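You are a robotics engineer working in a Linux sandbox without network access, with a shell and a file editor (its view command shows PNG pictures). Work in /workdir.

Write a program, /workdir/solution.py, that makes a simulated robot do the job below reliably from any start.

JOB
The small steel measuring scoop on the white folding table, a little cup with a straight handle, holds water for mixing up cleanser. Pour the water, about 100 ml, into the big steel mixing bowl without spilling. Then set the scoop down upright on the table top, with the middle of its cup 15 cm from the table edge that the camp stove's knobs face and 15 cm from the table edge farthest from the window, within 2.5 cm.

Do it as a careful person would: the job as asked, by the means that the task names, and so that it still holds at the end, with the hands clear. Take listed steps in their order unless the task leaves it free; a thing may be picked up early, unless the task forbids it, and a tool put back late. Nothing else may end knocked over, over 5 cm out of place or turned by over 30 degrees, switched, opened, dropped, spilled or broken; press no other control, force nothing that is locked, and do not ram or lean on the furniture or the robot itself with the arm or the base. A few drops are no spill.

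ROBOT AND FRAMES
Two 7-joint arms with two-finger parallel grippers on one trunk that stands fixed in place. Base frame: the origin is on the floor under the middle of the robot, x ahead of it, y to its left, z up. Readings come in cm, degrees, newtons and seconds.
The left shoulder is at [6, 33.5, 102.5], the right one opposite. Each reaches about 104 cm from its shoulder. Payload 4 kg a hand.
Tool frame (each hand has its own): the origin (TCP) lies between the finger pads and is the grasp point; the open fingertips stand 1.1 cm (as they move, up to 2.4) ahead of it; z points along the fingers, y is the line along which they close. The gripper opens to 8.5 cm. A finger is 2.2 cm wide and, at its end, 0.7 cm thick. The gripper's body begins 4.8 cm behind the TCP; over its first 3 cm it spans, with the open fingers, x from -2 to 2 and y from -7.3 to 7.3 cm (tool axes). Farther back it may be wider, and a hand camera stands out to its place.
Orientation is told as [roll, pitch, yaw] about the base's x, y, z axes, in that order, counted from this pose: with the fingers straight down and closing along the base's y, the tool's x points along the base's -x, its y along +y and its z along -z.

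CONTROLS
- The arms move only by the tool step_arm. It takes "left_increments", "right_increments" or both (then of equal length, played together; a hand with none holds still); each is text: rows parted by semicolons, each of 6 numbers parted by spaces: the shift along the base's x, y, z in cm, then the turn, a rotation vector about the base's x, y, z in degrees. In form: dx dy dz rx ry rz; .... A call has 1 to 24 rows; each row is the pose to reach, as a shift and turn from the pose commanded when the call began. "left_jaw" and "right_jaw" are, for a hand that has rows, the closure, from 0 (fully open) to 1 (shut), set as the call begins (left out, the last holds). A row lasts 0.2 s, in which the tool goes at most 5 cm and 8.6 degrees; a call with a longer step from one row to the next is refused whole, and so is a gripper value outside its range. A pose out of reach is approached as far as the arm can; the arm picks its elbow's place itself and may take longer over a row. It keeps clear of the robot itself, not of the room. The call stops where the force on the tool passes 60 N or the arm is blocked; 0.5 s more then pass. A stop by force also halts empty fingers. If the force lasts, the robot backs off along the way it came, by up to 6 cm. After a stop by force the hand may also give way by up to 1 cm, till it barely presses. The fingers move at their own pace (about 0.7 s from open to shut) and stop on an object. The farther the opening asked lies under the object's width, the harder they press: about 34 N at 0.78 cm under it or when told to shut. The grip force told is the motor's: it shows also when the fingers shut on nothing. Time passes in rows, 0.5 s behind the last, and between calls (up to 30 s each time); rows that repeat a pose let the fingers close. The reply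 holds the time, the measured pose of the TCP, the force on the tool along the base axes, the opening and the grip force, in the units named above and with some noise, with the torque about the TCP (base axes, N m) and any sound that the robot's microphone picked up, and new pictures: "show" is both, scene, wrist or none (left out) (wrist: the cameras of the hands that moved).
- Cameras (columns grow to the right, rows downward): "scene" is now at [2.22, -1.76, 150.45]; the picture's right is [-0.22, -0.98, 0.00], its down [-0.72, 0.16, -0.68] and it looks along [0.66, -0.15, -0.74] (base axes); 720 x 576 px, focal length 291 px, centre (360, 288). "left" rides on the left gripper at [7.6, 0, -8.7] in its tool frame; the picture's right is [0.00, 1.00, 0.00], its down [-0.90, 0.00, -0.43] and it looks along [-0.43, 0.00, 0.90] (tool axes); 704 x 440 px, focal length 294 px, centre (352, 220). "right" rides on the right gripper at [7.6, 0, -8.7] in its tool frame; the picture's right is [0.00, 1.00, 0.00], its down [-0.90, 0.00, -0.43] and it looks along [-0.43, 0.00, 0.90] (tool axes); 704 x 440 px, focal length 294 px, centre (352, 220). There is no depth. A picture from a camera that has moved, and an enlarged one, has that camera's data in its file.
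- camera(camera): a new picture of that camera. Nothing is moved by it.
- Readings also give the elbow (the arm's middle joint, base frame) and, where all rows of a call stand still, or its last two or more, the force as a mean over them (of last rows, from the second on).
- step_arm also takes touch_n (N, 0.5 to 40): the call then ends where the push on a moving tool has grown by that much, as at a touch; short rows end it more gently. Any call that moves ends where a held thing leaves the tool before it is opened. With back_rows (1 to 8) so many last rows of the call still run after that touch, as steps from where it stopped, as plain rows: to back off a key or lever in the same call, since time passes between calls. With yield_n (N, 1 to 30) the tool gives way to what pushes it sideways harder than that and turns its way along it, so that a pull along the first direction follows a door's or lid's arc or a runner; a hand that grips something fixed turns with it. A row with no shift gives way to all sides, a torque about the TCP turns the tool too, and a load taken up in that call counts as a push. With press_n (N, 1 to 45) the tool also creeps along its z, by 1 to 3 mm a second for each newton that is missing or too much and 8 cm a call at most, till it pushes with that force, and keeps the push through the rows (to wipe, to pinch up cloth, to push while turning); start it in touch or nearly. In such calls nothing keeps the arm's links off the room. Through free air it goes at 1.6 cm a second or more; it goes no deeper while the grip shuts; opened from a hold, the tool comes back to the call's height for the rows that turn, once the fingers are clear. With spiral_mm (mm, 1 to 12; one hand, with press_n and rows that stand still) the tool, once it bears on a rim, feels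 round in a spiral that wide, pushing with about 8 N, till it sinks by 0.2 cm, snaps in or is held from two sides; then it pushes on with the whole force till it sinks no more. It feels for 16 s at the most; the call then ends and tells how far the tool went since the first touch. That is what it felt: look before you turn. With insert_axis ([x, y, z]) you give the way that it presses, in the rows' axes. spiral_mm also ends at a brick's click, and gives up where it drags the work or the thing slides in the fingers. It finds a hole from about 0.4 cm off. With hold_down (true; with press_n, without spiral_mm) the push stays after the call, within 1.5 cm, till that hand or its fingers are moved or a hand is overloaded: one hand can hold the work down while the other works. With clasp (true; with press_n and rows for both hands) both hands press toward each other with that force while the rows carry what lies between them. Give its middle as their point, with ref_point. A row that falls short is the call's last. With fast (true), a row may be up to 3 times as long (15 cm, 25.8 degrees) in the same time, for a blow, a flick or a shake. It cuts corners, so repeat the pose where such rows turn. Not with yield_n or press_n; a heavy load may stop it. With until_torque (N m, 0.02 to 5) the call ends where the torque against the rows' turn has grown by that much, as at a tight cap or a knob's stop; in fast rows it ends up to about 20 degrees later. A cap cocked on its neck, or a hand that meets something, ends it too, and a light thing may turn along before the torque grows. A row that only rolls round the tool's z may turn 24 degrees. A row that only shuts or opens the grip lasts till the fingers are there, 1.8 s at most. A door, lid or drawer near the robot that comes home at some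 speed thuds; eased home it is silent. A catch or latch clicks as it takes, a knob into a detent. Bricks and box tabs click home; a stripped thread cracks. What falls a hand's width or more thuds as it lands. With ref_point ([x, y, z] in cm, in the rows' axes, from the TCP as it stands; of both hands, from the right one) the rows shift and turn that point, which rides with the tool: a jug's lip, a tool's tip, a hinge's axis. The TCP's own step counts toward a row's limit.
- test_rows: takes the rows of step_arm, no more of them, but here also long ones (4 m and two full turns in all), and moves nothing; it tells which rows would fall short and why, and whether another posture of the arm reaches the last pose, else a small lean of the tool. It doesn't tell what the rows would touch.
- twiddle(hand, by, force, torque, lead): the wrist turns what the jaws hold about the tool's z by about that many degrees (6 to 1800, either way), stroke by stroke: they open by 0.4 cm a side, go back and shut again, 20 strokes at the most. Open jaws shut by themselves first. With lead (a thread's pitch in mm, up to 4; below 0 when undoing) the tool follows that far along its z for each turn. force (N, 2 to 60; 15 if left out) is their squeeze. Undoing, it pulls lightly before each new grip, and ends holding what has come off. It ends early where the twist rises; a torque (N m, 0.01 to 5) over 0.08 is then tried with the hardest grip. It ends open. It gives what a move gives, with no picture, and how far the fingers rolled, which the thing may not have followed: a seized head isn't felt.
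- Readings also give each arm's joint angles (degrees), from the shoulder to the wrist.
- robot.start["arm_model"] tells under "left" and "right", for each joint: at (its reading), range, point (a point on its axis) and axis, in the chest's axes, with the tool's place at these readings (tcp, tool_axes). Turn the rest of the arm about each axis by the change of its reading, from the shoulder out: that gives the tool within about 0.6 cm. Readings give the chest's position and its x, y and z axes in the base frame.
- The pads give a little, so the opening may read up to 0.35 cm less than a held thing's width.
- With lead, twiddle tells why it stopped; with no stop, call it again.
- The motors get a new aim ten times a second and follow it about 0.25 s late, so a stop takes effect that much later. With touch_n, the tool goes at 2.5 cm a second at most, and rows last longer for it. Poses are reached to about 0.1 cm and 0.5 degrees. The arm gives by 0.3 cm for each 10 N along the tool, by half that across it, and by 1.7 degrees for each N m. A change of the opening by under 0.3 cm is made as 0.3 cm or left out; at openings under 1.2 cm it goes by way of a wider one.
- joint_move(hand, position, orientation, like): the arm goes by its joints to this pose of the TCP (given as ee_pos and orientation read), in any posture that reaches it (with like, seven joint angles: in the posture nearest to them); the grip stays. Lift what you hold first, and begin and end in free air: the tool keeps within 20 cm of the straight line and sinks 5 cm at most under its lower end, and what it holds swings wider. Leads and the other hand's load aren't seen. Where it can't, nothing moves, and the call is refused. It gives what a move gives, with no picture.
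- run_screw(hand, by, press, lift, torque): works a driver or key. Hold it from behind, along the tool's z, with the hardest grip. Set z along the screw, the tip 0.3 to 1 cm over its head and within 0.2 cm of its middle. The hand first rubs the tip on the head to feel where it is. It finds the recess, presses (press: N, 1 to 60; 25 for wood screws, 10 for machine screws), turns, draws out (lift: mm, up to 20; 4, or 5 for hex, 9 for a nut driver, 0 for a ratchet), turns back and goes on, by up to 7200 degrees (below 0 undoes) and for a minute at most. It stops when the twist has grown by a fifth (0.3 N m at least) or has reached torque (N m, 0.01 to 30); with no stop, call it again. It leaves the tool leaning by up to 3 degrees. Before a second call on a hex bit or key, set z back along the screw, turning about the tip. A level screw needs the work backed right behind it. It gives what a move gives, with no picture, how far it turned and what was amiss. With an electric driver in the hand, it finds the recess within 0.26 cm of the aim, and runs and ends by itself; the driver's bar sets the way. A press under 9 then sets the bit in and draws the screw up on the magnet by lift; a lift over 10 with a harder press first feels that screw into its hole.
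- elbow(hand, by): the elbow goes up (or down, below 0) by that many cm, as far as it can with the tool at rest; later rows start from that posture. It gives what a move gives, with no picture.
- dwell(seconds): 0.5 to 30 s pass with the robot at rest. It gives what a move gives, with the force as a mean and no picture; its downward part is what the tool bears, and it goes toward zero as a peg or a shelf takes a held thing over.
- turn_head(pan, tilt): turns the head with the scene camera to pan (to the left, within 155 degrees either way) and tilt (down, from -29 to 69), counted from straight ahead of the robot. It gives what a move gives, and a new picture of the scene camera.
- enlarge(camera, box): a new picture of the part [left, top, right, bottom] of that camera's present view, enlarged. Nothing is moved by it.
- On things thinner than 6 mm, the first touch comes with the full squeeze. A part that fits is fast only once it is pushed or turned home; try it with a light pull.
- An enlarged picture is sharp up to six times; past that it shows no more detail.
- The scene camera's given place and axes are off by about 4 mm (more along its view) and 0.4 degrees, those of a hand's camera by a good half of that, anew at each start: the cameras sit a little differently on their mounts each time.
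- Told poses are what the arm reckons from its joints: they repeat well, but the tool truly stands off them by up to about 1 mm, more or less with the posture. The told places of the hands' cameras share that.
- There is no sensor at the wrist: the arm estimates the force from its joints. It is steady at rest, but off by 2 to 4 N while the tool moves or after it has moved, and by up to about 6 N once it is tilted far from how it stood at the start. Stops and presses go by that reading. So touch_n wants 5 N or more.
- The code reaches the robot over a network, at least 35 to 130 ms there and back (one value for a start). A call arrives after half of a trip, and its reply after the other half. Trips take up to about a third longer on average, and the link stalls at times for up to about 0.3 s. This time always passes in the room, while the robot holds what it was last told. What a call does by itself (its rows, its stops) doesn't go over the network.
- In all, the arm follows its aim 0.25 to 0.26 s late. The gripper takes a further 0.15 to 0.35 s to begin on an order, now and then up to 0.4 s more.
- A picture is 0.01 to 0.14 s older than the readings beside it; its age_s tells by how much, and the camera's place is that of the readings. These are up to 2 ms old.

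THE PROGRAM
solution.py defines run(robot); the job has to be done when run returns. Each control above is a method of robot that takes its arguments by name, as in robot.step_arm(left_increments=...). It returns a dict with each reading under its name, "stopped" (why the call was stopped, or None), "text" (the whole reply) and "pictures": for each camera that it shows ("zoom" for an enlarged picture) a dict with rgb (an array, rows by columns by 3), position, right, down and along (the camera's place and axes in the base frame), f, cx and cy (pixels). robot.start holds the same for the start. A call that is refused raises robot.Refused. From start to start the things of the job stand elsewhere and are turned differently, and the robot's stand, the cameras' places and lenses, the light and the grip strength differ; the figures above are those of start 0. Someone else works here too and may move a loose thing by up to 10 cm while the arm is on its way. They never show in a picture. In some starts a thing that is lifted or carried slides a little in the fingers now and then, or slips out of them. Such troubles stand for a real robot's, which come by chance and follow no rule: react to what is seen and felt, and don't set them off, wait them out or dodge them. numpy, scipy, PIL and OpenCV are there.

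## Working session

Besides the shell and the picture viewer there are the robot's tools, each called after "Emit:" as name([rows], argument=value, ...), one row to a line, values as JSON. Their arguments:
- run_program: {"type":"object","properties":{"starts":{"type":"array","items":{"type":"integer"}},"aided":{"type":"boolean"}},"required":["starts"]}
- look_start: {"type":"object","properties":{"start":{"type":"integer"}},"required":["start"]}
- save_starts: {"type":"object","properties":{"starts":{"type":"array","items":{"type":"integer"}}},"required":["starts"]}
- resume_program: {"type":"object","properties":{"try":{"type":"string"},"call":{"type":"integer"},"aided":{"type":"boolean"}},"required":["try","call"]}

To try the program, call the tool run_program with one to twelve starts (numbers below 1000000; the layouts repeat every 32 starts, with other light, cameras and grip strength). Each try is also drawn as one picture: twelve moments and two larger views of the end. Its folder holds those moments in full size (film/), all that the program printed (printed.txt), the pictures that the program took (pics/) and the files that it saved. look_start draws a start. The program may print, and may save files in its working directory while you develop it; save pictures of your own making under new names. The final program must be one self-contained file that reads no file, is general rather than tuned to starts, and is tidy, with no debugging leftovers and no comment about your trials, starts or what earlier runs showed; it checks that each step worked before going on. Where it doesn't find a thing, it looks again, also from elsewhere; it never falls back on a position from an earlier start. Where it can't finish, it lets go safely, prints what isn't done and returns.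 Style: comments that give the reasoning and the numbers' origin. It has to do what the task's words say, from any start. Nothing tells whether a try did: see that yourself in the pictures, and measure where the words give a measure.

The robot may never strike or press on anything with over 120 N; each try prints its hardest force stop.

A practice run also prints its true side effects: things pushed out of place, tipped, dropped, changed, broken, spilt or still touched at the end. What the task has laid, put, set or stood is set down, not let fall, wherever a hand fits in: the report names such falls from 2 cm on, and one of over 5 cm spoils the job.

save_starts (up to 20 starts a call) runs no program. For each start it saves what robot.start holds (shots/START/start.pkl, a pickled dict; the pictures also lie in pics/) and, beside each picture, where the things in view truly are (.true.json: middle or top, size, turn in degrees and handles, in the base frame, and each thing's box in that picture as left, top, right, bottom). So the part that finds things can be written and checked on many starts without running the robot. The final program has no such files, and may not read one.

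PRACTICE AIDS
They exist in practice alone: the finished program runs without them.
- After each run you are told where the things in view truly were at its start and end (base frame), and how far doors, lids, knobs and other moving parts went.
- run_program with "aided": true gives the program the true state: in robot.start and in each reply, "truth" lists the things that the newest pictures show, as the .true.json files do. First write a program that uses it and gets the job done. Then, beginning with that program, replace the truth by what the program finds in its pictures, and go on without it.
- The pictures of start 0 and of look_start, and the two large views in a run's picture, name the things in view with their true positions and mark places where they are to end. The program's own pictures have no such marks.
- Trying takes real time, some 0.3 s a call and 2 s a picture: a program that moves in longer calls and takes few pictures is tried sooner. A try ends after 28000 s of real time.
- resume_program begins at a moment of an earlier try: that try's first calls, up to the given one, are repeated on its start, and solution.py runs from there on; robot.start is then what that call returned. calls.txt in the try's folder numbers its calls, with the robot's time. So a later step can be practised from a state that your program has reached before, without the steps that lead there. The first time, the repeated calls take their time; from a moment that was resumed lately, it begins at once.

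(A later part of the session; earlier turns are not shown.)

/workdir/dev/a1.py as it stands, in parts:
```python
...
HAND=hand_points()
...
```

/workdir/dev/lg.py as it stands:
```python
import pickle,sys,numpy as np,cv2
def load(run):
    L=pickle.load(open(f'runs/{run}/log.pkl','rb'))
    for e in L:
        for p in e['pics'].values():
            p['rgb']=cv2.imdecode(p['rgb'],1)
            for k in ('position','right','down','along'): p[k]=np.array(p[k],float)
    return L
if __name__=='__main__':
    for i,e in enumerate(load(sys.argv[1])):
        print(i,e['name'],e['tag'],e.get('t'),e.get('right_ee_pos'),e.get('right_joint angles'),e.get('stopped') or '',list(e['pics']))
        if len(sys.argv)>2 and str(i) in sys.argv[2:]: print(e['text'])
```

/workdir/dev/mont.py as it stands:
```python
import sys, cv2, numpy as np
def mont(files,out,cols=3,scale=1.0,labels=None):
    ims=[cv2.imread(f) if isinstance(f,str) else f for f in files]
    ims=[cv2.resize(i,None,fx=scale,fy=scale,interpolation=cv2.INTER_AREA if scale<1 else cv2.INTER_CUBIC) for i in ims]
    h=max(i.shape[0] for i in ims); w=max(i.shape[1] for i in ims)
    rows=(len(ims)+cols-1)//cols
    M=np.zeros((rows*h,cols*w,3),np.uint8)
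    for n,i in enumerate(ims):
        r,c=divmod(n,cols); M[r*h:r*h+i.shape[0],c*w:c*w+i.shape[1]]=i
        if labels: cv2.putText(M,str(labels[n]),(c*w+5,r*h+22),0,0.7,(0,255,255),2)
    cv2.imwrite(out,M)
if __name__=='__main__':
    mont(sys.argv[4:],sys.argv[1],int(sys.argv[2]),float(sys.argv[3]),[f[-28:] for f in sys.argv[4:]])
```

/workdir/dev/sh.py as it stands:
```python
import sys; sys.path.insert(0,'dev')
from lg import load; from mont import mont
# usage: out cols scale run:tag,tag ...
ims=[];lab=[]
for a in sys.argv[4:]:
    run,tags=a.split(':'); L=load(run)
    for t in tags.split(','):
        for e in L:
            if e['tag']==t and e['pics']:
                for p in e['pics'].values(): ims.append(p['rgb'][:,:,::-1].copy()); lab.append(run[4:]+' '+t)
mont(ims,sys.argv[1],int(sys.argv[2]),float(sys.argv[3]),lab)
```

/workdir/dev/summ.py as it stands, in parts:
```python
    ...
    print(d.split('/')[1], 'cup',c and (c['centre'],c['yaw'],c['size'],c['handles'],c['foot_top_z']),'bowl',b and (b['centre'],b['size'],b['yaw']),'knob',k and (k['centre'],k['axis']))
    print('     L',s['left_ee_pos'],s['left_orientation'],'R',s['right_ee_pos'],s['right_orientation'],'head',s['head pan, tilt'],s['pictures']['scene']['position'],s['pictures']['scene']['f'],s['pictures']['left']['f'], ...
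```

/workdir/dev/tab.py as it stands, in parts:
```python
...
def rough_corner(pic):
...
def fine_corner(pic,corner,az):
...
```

View /workdir/dev/m1.png

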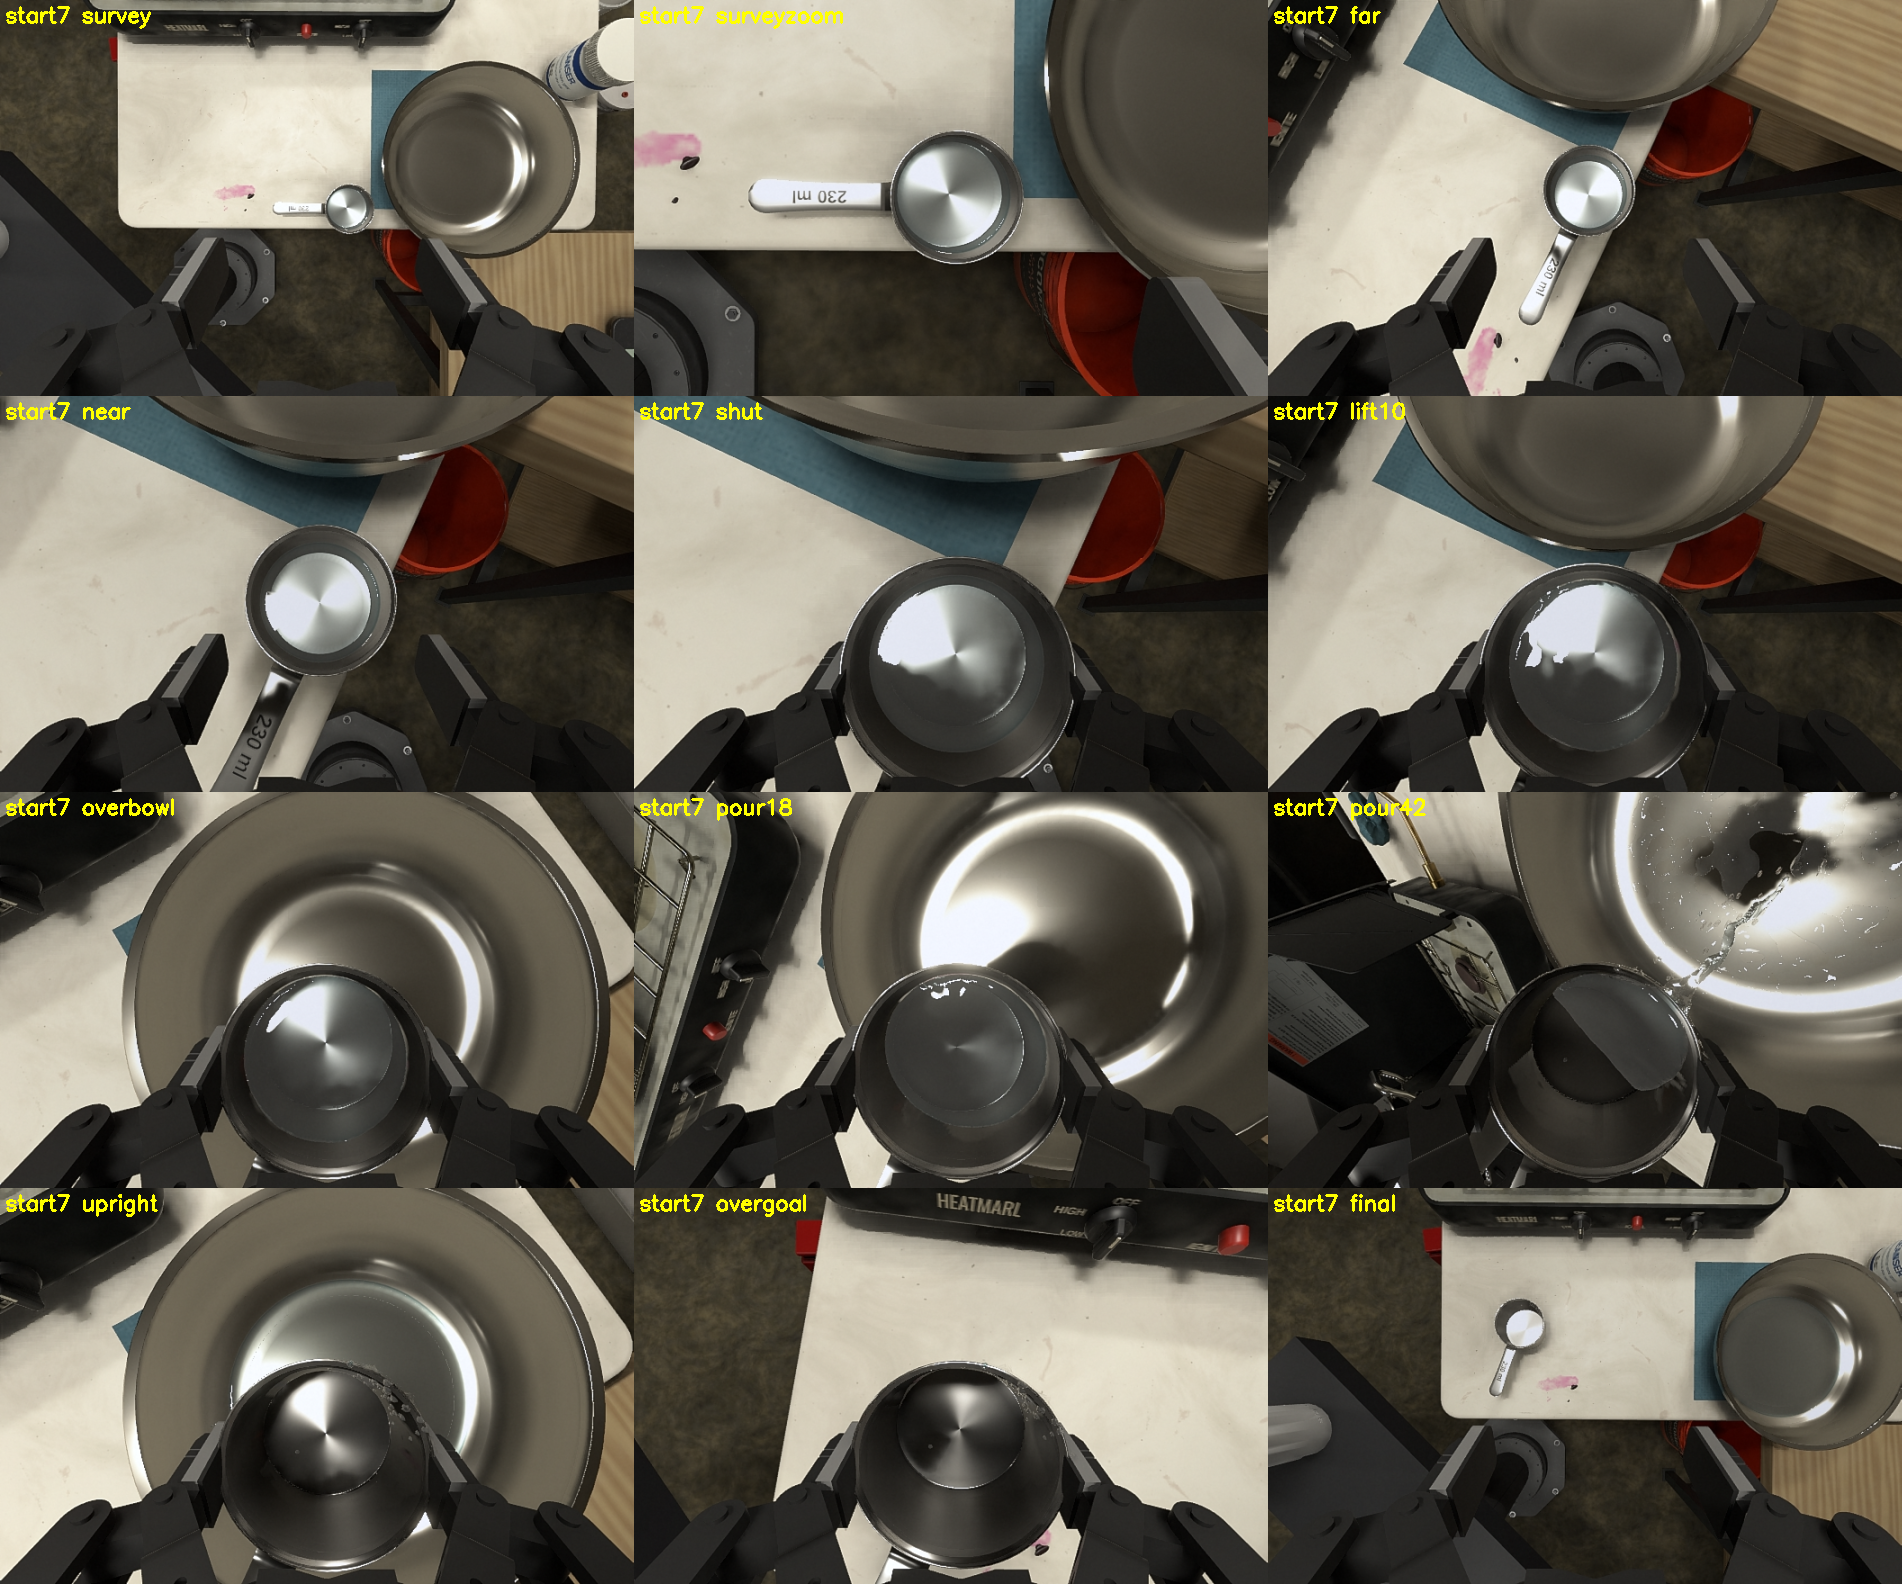

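```bash
cd /workdir && T=survey,surveyzoom,far,near,lift10,upright; python3 dev/sh.py dev/m1.png 6 0.47 007_start0:$T 007_start1:$T 007_start2:$T 007_start14:$T 007_start10:survey,surveyzoom,far
```

```text
(no output)
```

View /workdir/dev/m1.png

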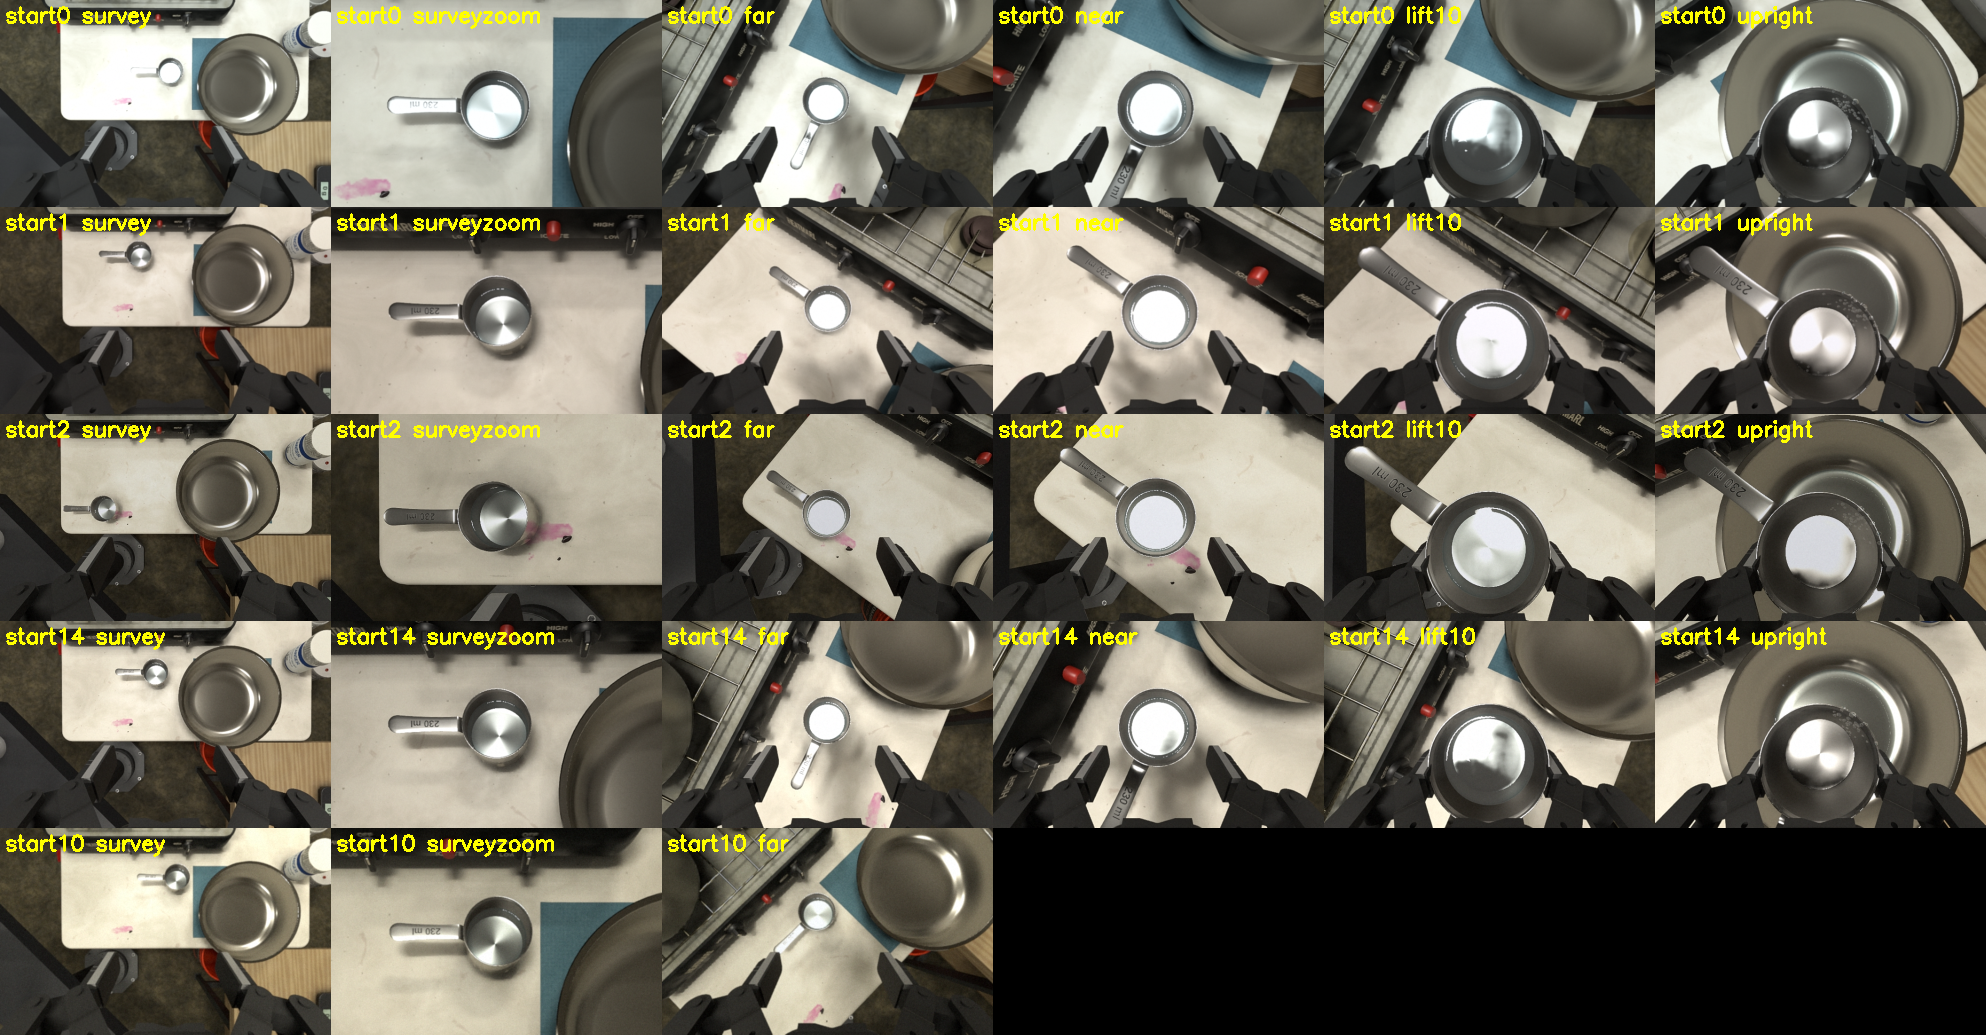

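```bash
cd /workdir && cat > dev/per.py <<'EOF'
import itertools, numpy as np, cv2
from scipy.spatial.transform import Rotation
UP=np.array([0,0,1.]); TABLE_Z=74.; CUP_R=3.93; CUP_H=5.2; RIM_Z=79.2; BOWL_R=14.3; BOWL_Z=81.7; HANDLE_END=12.4
def turn(axis,deg): return Rotation.from_rotvec(np.asarray(axis)/np.linalg.norm(axis)*np.radians(deg)).as_matrix()
def heading(az):
    a=np.radians(az); return np.stack([np.cos(a),np.sin(a),0*a],-1)
def azimuth(v): return np.degrees(np.arctan2(v[1],v[0]))
def wrap(a): return (a+180)%360-180
def project(pic,pts):
    d=np.asarray(pts,float)-pic['position']; depth=np.maximum(d@pic['along'],1e-3)
    return np.stack([pic['cx']+pic['f']*(d@pic['right'])/depth,pic['cy']+pic['f']*(d@pic['down'])/depth],-1)-0.5
def lookup(image,uv):
    flat=np.clip(uv,-10,3000).astype(np.float32).reshape(-1,uv.shape[-2],2)
    out=cv2.remap(image,flat[...,0],flat[...,1],cv2.INTER_LINEAR,borderMode=cv2.BORDER_CONSTANT,borderValue=[np.nan]*3)
    return out.reshape(uv.shape[:-1]+image.shape[2:])
def sample(pic,image,pts): return lookup(image,project(pic,pts))
def blur(a,s): return cv2.GaussianBlur(a,(0,0),s)
def edge_field(pic,spread,floor=0.03):
    img=np.log(blur(pic['rgb'].astype(np.float32),0.8)+25)
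    gy,gx=np.gradient(img,axis=(0,1))
    c,s,e=(blur(a.mean(2),spread) for a in (gx*gx-gy*gy,2*gx*gy,gx*gx+gy*gy))
    return np.dstack([c,s])/(e+floor**2)[...,None]
def outline_score(pic,field,loops,least=0.35):
    """loops (N,K,3)"""
    out=[]
    for part in np.array_split(loops,len(loops)//4000+1):
        uv=project(pic,part); t=np.roll(uv,1,1)-np.roll(uv,-1,1)
        way=(t[...,0]+1j*t[...,1])**2; way/=abs(way)+1e-9
        f=lookup(field,uv); fit=-(f[...,0]*way.real+f[...,1]*way.imag)
        out.append(np.nansum(fit,1)/np.maximum(np.isfinite(fit).sum(1),least*fit.shape[1]))
    return np.concatenate(out)
def grid(centre,a,b,ra,rb,step):
    A,B=np.meshgrid(np.arange(ra[0],ra[1]+1e-6,step),np.arange(rb[0],rb[1]+1e-6,step))
    return centre+A.reshape(-1,1)*a+B.reshape(-1,1)*b
def best_ring(pic,centres,radius,step,hide=None):
    scale=pic['f']/(pic['position'][2]-centres[0,2])
    field=edge_field(pic,max(0.7,0.5*step*scale))
    if hide is not None: field[hide]=np.nan
    ring=radius*heading(np.arange(0,360,6.))
    s=np.concatenate([outline_score(pic,field,c[:,None]+ring) for c in np.array_split(centres,len(centres)//4000+1)])
    return centres[s.argmax()],s.max(),s
def fit_rim(pic,c,radius,reach):
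    img=blur(pic['rgb'].astype(np.float32).mean(2),0.7)
    d=heading(np.arange(0,360,3.))
    for reach in (reach,reach/2):
        off=np.linspace(-reach,reach,41)
        P=sample(pic,img,c+(radius+off)[None,:,None]*d[:,None])
        D=np.nan_to_num(abs(P[:,4:]-P[:,:-4])); b=off[D.argmax(1)+2]
        A=np.column_stack([d[:,:2],np.ones(len(d))]); w0=np.minimum(D.max(1)/np.median(D.max(1)+1e-6),1); w=w0
        for it in range(10):
            x=np.linalg.lstsq(A*w[:,None],b*w,rcond=None)[0]; res=A@x-b; w=w0/np.sqrt(1+(res/max(0.05,reach*0.6**it))**4)
        c=c+[x[0],x[1],0]
    return c,radius+x[2],(abs(res)<0.06).mean()
def find_handle(pic,cup):
    img=np.log(blur(pic['rgb'].astype(np.float32),1.0)+25)
    az=np.arange(0,360,1.); r=np.arange(4.8,11.3,0.25); half=np.interp(r,[4.8,11.3],[0.8,1.0])
    sides=[]
    for side in (1,-1):
        off=side*half[:,None]+np.arange(-0.25,0.26,0.05)
        P=sample(pic,img,cup-0.2*UP+r[None,:,None,None]*heading(az)[:,None,None]+off[None,...,None]*heading(az+90)[:,None,None])
        step=np.nan_to_num(abs(P[:,:,2:]-P[:,:,:-2]).mean(-1).max(-1))
        sides.append((step/(step+0.08)).mean(1))
    s=np.minimum(*sides); i=np.convolve(np.r_[s[-2:],s,s[:2]],np.ones(5),'valid').argmax()
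    return az[i],s[i],s[abs(wrap(az-az[i]))>15].max()
EOF
cat > /tmp/t.py <<'EOF'
import sys,glob,time; sys.path.insert(0,'dev')
from per import *; from lg import load; import tab
for run in sorted(glob.glob('runs/007*')):
    L=load(run[5:]); P={}
    for e in L:
        for p in e['pics'].values(): P.setdefault(e['tag'],(p,e))
    T=L[0]['T'] if L[0]['T']['glass pot lid'] else L[-1]['T']
    ref=np.array(T['glass pot lid']['centre'])*[1,1,0]-[75.9,34.5,0]+[28.3,14.2,74]
    sc,c,az=tab.rough_corner(P['head'][0]); pic,e=P['survey']
    c2,az2,n1,n2=tab.fine_corner(pic,c,az)
    u,v=heading(az2),heading(az2+90)
    print(run,'table %.2f'%sc,np.round(c-ref,1)[:2],az,np.round([(c2-ref)@u,(c2-ref)@v],2),round(az2,2),n1,n2)
    t=time.time()
    b,s,S=best_ring(pic,C:=grid(c2+7.7*UP,u,v,(10,80),(0,30),0.4),BOWL_R,0.4)
    print('  bowl',np.round(b-e['T']['steel mixing bowl']['centre'],1)[:2],'%.2f %.2f'%(s,S[np.linalg.norm(C-b,axis=1)>2.5].max()),round(time.time()-t,2))
    def cup(e):
        k=e['T']['measuring cup']; p=np.array(k['centre'])+4.3*heading(k['yaw']-180); p[2]=RIM_Z; return p
    t=time.time(); C=grid(c2+5.2*UP,u,v,(1,80),(1,30),0.25); C=C[np.linalg.norm((C-b)[:,:2],axis=1)>BOWL_R+2]
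    k,s,S=best_ring(pic,C,CUP_R,0.25)
    print('  cup',np.round(k-cup(e),1)[:2],'%.2f %.2f'%(s,S[np.linalg.norm(C-k,axis=1)>2].max()),round(time.time()-t,2))
    for tag in ('surveyzoom','far','near','at','shut'):
        if tag not in P: continue
        pic,e=P[tag]; C=grid(k,u,v,(-3,3),(-3,3),0.1)
        k2,s,S=best_ring(pic,C,CUP_R,0.1); k3,r,q=fit_rim(pic,k2,CUP_R,0.3)
        rt=pic['right']; fw=np.cross(UP,rt)
        print('    ',tag,'%.2f %.2f'%(s,S[np.linalg.norm(C-k2,axis=1)>1].max()),np.round([(k2-cup(e))@rt,(k2-cup(e))@fw],2),np.round([(k3-cup(e))@rt,(k3-cup(e))@fw,r,q],2),'handle',np.round(find_handle(pic,k3),2))
    for tag in ('far','lift10','overbowl','pour18'):
        if tag not in P: continue
        pic,e=P[tag]; C=grid(b,u,v,(-12,12),(-12,12),0.4)
        b2,s,S=best_ring(pic,C,BOWL_R,0.4)
        print('     bowl',tag,np.round(b2-e['T']['steel mixing bowl']['centre'],1)[:2],'%.2f %.2f'%(s,S[np.linalg.norm(C-b2,axis=1)>2.5].max()),end='')
    print()
EOF
python3 /tmp/t.py
```

```text
runs/007_start0 table 0.80 [-0.7 -0.8] -45.0 [-0.32 -0.49] -44.94 41 26
  bowl [ 0.1 -0.1] 0.87 0.37 0.13
  cup [-0.4  0.4] 0.74 0.46 0.2
     surveyzoom 0.92 0.55 [-0.35 -0.24] [-0.3  -0.08  3.88  0.79] handle [136.     0.74   0.24]
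     far 0.89 0.39 [-0.29 -0.03] [-0.32 -0.08  3.87  0.9 ] handle [136.     0.56   0.23]
     near 0.93 0.34 [-0.29 -0.03] [-0.28 -0.05  3.88  0.91] handle [136.     0.63   0.45]
     at 0.81 0.40 [-0.25 -0.16] [-0.27 -0.08  3.94  0.76] handle [87.    0.38  0.34]
     shut 0.76 0.42 [-0.21 -0.18] [-0.2  -0.13  3.92  0.8 ] handle [87.    0.42  0.35]
     bowl far [0.1 0.4] 0.73 0.37     bowl lift10 [0.1 1. ] 0.76 0.44     bowl overbowl [0.4 0.1] 0.63 0.43     bowl pour18 [-0.1  0.7] 0.42 0.37
runs/007_start1 table 0.80 [-0.7  1.2] -48.0 [-0.02 -0.24] -44.82 41 26
  bowl [0.1 0.3] 0.85 0.39 0.11
  cup [-0.  -0.2] 0.79 0.72 0.16
     surveyzoom 0.83 0.47 [-0.01  0.07] [-0.09 -0.01  3.95  0.74] handle [135.     0.63   0.38]
     far 0.85 0.38 [0.09 0.14] [0.06 0.2  3.87 0.85] handle [136.     0.62   0.3 ]
     near 0.90 0.34 [0.09 0.14] [0.06 0.17 3.87 0.93] handle [136.     0.67   0.45]
     at 0.77 0.44 [0.09 0.14] [0.08 0.18 3.88 0.68] handle [135.     0.86   0.43]
     shut 0.74 0.43 [0.14 0.23] [0.13 0.24 3.88 0.72] handle [135.     0.86   0.45]
     bowl far [-1.3  1.2] 0.30 0.29     bowl lift10 [-7.   7.9] 0.28 0.19     bowl overbowl [0.7 0.3] 0.56 0.40     bowl pour18 [-7.8 -3.7] 0.40 0.38
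runs/007_start10 table 0.80 [-1.4  0.9] -48.0 [-0.08 -0.12] -45.08 41 26
  bowl [ 0.4 -0.2] 0.81 0.37 0.1
  cup [-0.2  0.1] 0.79 0.60 0.16
     surveyzoom 0.86 0.43 [0.09 0.05] [0.04 0.07 3.96 0.83] handle [135.     0.6    0.37]
     far 0.81 0.56 [ 0.24 -0.11] [ 0.13 -0.11  3.97  0.82] handle [135.     0.53   0.3 ]
     near 0.82 0.58 [ 0.17 -0.04] [ 0.14 -0.08  3.96  0.76] handle [135.     0.52   0.31]
     bowl far [0.1 0.1] 0.77 0.34
runs/007_start14 table 0.80 [-1.8  0.2] -48.0 [-0.23 -0.29] -45.0 41 26
  bowl [0.1 0.3] 0.85 0.37 0.11
  cup [ 0.1 -0.1] 0.81 0.67 0.17
     surveyzoom 0.86 0.49 [-0.04  0.04] [-0.09  0.07  3.91  0.78] handle [136.     0.69   0.31]
     far 0.90 0.42 [-0.01  0.07] [0.02 0.04 3.92 0.91] handle [135.     0.69   0.28]
     near 0.96 0.35 [-0.01  0.07] [0.03 0.05 3.95 0.94] handle [136.     0.66   0.56]
     at 0.76 0.44 [0.08 0.02] [ 0.03 -0.04  4.02  0.86] handle [37.    0.48  0.45]
     shut 0.77 0.48 [0.08 0.02] [ 0.07 -0.04  4.01  0.88] handle [37.    0.48  0.43]
     bowl far [-0.2  0.6] 0.86 0.48     bowl lift10 [-0.2  0.6] 0.71 0.42     bowl overbowl [ 0.1 -0.3] 0.61 0.47     bowl pour18 [-6.1 -3.1] 0.41 0.40
runs/007_start2 table 0.80 [-2.1 -0.7] -45.0 [-0.53 -0.09] -45.13 41 26
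  bowl [1.  0.1] 0.77 0.36 0.11
  cup [0.  0.3] 0.77 0.61 0.15
     surveyzoom 0.85 0.39 [-0.42  0.24] [-0.45  0.19  3.99  0.89] handle [135.     0.77   0.28]
     far 0.91 0.53 [-0.32  0.27] [-0.27  0.28  4.    0.98] handle [135.     0.64   0.3 ]
     near 0.87 0.39 [-0.26  0.36] [-0.26  0.28  4.06  0.94] handle [135.     0.76   0.51]
     at 0.65 0.41 [-0.32  0.28] [-0.28  0.13  3.88  0.62] handle [135.     0.86   0.42]
     shut 0.66 0.44 [-0.17  0.2 ] [-0.21  0.21  4.    0.44] handle [136.     0.87   0.4 ]
     bowl far [-3.8  0.4] 0.30 0.27     bowl lift10 [-5.7  8.6] 0.04 0.04     bowl overbowl [ 1.  -0.5] 0.55 0.53     bowl pour18 [-7.7  0.4] 0.42 0.42
runs/007_start7 table 0.80 [-2.1 -0.7] -45.0 [0.02 0.09] -45.23 37 26
  bowl [ 0.8 -0.5] 0.81 0.40 0.1
  cup [ 0.2 -0.2] 0.80 0.39 0.16
     surveyzoom 0.88 0.38 [0.22 0.09] [0.25 0.07 3.98 0.86] handle [267.     0.52   0.5 ]
     far 0.90 0.41 [0.15 0.07] [0.23 0.03 4.02 0.76] handle [135.     0.62   0.47]
     near 0.89 0.37 [0.15 0.07] [0.25 0.07 4.04 0.93] handle [135.     0.74   0.63]
     at 0.77 0.44 [0.42 0.16] [ 0.23 -0.    4.04  0.76] handle [275.     0.57   0.59]
     shut 0.76 0.46 [0.32 0.2 ] [0.2  0.01 4.05 0.73] handle [275.     0.56   0.56]
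     bowl far [-0.6 -0.2] 0.76 0.47     bowl lift10 [-0.3  0.1] 0.81 0.43     bowl overbowl [ 0.5 -0.2] 0.58 0.50     bowl pour18 [-6.  -3.3] 0.42 0.41
```

```bash
cd /workdir && cat >> dev/per.py <<'EOF'
from a1 import HAND
def tool_pose(e):
    return np.array(e['right_ee_pos']),Rotation.from_euler('xyz',e['right_orientation'],degrees=True).as_matrix()@np.diag([-1.,1,-1])
def hand_mask(pic,p,R,cup=None):
    m=np.zeros(pic['rgb'].shape[:2],np.uint8)
    F=HAND[:378]; 
    parts=[p+F[F[:,1]*s>0]@R.T for s in (1,-1)]
    if cup is not None: parts=[np.vstack(parts+[cup+(CUP_R+.3)*heading(np.arange(0,360,15.))])]
    for P in parts:
        P=P[(P-pic['position'])@pic['along']>1]
        cv2.fillConvexPoly(m,cv2.convexHull(project(pic,P).astype(np.int32)),1)
    return m>0
def find_handle(pic,cup):
    field=edge_field(pic,0.12*pic['f']/np.linalg.norm(cup-pic['position']),0.012)
    az=np.arange(0,360,1.); r=np.linspace(4.8,11.3,30); half=np.interp(r,[4.8,11.3],[0.8,1.0])
    s=np.min([outline_score(pic,field,cup-0.2*UP+r[:,None]*heading(az)[:,None]+side*half[:,None]*heading(az+90)[:,None],0.7) for side in (1,-1)],0)
    i=np.convolve(np.r_[s[-2:],s,s[:2]],np.ones(5),'valid').argmax()
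    return az[i],s[i],s[abs(wrap(az-az[i]))>15].max()
def frames(run):
    from lg import load
    P={}; last=None
    for e in load(run):
        if e.get('right_ee_pos'): last=e
        for p in e['pics'].values():
            e['pose']=tool_pose(last); P.setdefault(e['tag'],(p,e))
    return P
def truecup(e):
    k=e['T']['measuring cup']; return np.array(k['centre'])+4.3*heading(k['yaw']-180)+2.6*UP
EOF
cat > /tmp/t.py <<'EOF'
import sys,glob,time; sys.path.insert(0,'dev')
from per import *
u,v=heading(-45),heading(45)
for run in sorted(glob.glob('runs/007*')):
    P=frames(run[5:]); print(run)
    print('  handle',[np.round(find_handle(P[t][0],fit_rim(P[t][0],truecup(P[t][1]),CUP_R,0.6)[0]),2).tolist() for t in ('survey','surveyzoom','far','near')])
    for rad in (13.8,14.0,14.3):
      print('  ',rad,end='')
      for tag in ('survey','overbowl','pour18','upright'):
        if tag not in P: continue
        pic,e=P[tag]; b=np.array([*e['T']['steel mixing bowl']['centre'][:2],BOWL_Z]); C=grid(b,u,v,(-12,12),(-12,12),0.5)
        p,R=e['pose']
        b2,s,S=best_ring(pic,C,rad,0.5,hand_mask(pic,p,R,None if tag=='survey' else p+R@[1.4,0,-1.6]))
        print(' |',tag,np.round(b2-b,1)[:2],'%.2f %.2f'%(s,S[np.linalg.norm(C-b2,axis=1)>2.5].max()),end='')
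      print()
EOF
python3 /tmp/t.py
```

```text
runs/007_start0
  handle [[135.0, 0.7, 0.16], [136.0, 0.94, 0.11], [136.0, 0.83, 0.28], [135.0, 0.81, 0.26]]
   13.8 | survey [0. 0.] 0.76 0.43 | overbowl [1.1 0.4] 0.79 0.49 | pour18 [0.  1.4] 0.46 0.42 | upright [1.1 0.4] 0.81 0.49
   14.0 | survey [0. 0.] 0.83 0.41 | overbowl [1.1 0.4] 0.84 0.48 | pour18 [0.7 0.7] 0.44 0.42 | upright [1.1 0.4] 0.85 0.50
   14.3 | survey [0. 0.] 0.87 0.39 | overbowl [0.7 0.7] 0.85 0.52 | pour18 [0.  0.7] 0.46 0.40 | upright [0.4 0.4] 0.86 0.53
runs/007_start1
  handle [[134.0, 0.89, 0.37], [135.0, 0.87, 0.35], [135.0, 0.91, 0.11], [135.0, 0.89, 0.27]]
   13.8 | survey [0.4 0.4] 0.70 0.43 | overbowl [0. 0.] 0.64 0.46 | pour18 [0. 0.] 0.37 0.36 | upright [0. 0.] 0.63 0.46
   14.0 | survey [0.4 0.4] 0.79 0.43 | overbowl [0.4 0.4] 0.70 0.42 | pour18 [0. 0.] 0.38 0.33 | upright [0. 0.] 0.69 0.44
   14.3 | survey [0.4 0.4] 0.86 0.40 | overbowl [0.4 0.4] 0.79 0.46 | pour18 [-1.1  1.1] 0.37 0.32 | upright [0.4 0.4] 0.78 0.45
runs/007_start10
  handle [[135.0, 0.88, 0.27], [135.0, 0.91, 0.25], [136.0, 0.93, 0.16], [136.0, 0.89, 0.15]]
   13.8 | survey [ 1.1 -0.4] 0.67 0.45
   14.0 | survey [ 0.4 -0.4] 0.75 0.40
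   14.3 | survey [0.7 0. ] 0.83 0.40
runs/007_start14
  handle [[134.0, 0.92, 0.3], [136.0, 0.9, 0.25], [136.0, 0.84, 0.4], [135.0, 0.78, 0.29]]
   13.8 | survey [ 0.4 -0.4] 0.72 0.43 | overbowl [1.4 0. ] 0.67 0.40 | pour18 [-2.8  4.9] 0.36 0.35 | upright [1.8 0.4] 0.66 0.43
   14.0 | survey [0. 0.] 0.80 0.41 | overbowl [1.1 0.4] 0.74 0.40 | pour18 [1.4 7.1] 0.38 0.35 | upright [1.1 0.4] 0.73 0.42
   14.3 | survey [-0.4  0.4] 0.88 0.43 | overbowl [1.1 0.4] 0.82 0.41 | pour18 [1.1 6.7] 0.39 0.37 | upright [1.1 0.4] 0.82 0.40
runs/007_start2
  handle [[135.0, 0.93, 0.12], [135.0, 0.94, 0.1], [134.0, 0.91, 0.14], [135.0, 0.89, 0.24]]
   13.8 | survey [0.7 0. ] 0.68 0.47 | overbowl [ 1.8 -0.4] 0.66 0.46 | pour18 [-6.   0.4] 0.39 0.34 | upright [ 2.1 -0.7] 0.66 0.49
   14.0 | survey [0.7 0. ] 0.76 0.44 | overbowl [1.4 0. ] 0.68 0.45 | pour18 [-6.   0.4] 0.38 0.34 | upright [1.4 0. ] 0.68 0.44
   14.3 | survey [0.4 0.4] 0.83 0.40 | overbowl [0.7 0. ] 0.71 0.47 | pour18 [-6.4 -1.4] 0.35 0.31 | upright [ 1.1 -0.4] 0.70 0.41
runs/007_start7
  handle [[134.0, 0.83, 0.49], [134.0, 0.81, 0.39], [135.0, 0.87, 0.43], [135.0, 0.85, 0.53]]
   13.8 | survey [ 1.1 -0.4] 0.67 0.45 | overbowl [ 2.1 -0.7] 0.62 0.49 | pour18 [1.4 0.7] 0.43 0.43 | upright [1.8 0.4] 0.65 0.52
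   14.0 | survey [ 0.4 -0.4] 0.75 0.43 | overbowl [1.8 0.4] 0.70 0.53 | pour18 [1.1 0.4] 0.44 0.43 | upright [1.4 0. ] 0.72 0.52
   14.3 | survey [ 0.7 -0.7] 0.84 0.42 | overbowl [1.4 0. ] 0.83 0.51 | pour18 [1.1 0.4] 0.44 0.42 | upright [1.4 0. ] 0.84 0.52
```

```bash
cd /workdir && cat >> dev/per.py <<'EOF'
def finger_offset(pics):
    pic=pics[-1]
    field=np.mean([edge_field(p,0.7,0.04) for p in pics],0)
    k=pic['f']/294
    rows=pic['cy']+np.arange(35,150,1.)*k; out=np.arange(98,190,1.)*k
    shifts=np.arange(-20,20,0.25)
    def side(c,s): return lookup(field,np.stack(np.meshgrid(c+s*out,rows),-1))
    match=[(side(pic['cx']-.5+d,1)*side(pic['cx']-.5+d,-1)*[1,-1]).sum(-1).mean() for d in shifts]
    i=np.argmax(match); m=np.array(match)
    return shifts[i]/pic['f']*10.5,m[i],m[abs(shifts-shifts[i])>4].max()
EOF
cat > /tmp/t.py <<'EOF'
import sys,glob,time; sys.path.insert(0,'dev')
from per import *
for run in sorted(glob.glob('runs/007*')):
    P=frames(run[5:])
    o=[np.round(finger_offset([P[t][0] for t in ts]),3).tolist() for ts in (['survey'],['far'],['near'],['survey','far','near'])]
    s=''
    for tag in ('near','shut'):
        if tag in P:
            pic,e=P[tag]; p,R=e['pose']; c=fit_rim(pic,truecup(e),CUP_R,0.6)[0]; c=fit_rim(pic,c,CUP_R,0.3)[0]
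            s+=' %s seen %.2f true %.2f'%(tag,(c-p)@R[:,1],(truecup(e)-p)@R[:,1])
    print(run[9:],o,s,'f',pic['f'],pic['cx'])
EOF
python3 /tmp/t.py
```

```text
start0 [[-0.259, 0.138, 0.057], [-0.232, 0.162, 0.038], [-0.232, 0.165, 0.038], [-0.241, 0.146, 0.041]]  near seen -0.33 true -0.05 shut seen -0.24 true -0.04 f 293.8 352.0
start1 [[0.241, 0.145, 0.065], [0.232, 0.174, 0.042], [0.232, 0.175, 0.043], [0.232, 0.157, 0.045]]  near seen 0.07 true 0.01 shut seen 0.11 true -0.02 f 293.8 352.0
start10 [[0.223, 0.131, 0.06], [0.223, 0.115, 0.043], [0.223, 0.123, 0.039], [0.223, 0.121, 0.043]]  near seen -2.63 true -2.63 f 293.8 352.0
start14 [[-0.054, 0.149, 0.054], [-0.054, 0.173, 0.051], [-0.054, 0.185, 0.04], [-0.054, 0.158, 0.041]]  near seen 0.03 true 0.00 shut seen 0.04 true -0.04 f 293.8 352.0
start2 [[-0.08, 0.142, 0.044], [-0.08, 0.143, 0.047], [-0.071, 0.163, 0.04], [-0.08, 0.145, 0.044]]  near seen -0.36 true -0.10 shut seen -0.20 true -0.00 f 293.8 352.0
start7 [[0.241, 0.108, 0.045], [0.268, 0.103, 0.046], [0.241, 0.107, 0.044], [0.25, 0.108, 0.042]]  near seen 0.22 true -0.03 shut seen 0.19 true 0.00 f 293.8 352.0
```

```bash
cd /workdir && cat > /tmp/t.py <<'EOF'
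import sys,glob,time; sys.path.insert(0,'dev')
from per import *
from mont import mont
ims=[]
for run in ('007_start2','007_start1'):
    P=frames(run)
    pic,e=P['near']; p,R=e['pose']; c,r,q=fit_rim(pic,truecup(e),CUP_R,0.6); c,r,q=fit_rim(pic,c,CUP_R,0.3)
    K=4; x0,y0=160,130
    im=cv2.resize(pic['rgb'][y0:370,x0:544,::-1],None,fx=K,fy=K,interpolation=cv2.INTER_CUBIC)
    im=(255*(im/255.)**0.7).astype(np.uint8)
    def dot(Q,col):
        for q in (project(pic,Q)+.5-[x0,y0])*K: cv2.circle(im,tuple(int(a) for a in q),2,col,-1)
    dot(c+r*heading(np.arange(0,360,10.)),(0,0,255))
    dot(np.array([p+R@[x,s*4.26,z] for s in (1,-1) for x in (1.1,-1.1) for z in np.arange(1.1,-2.7,-.5)]),(0,255,0))
    ims.append(im)
mont(ims,'dev/m1.png',1,1.0)
EOF
python3 /tmp/t.py
```

```text
(no output)
```

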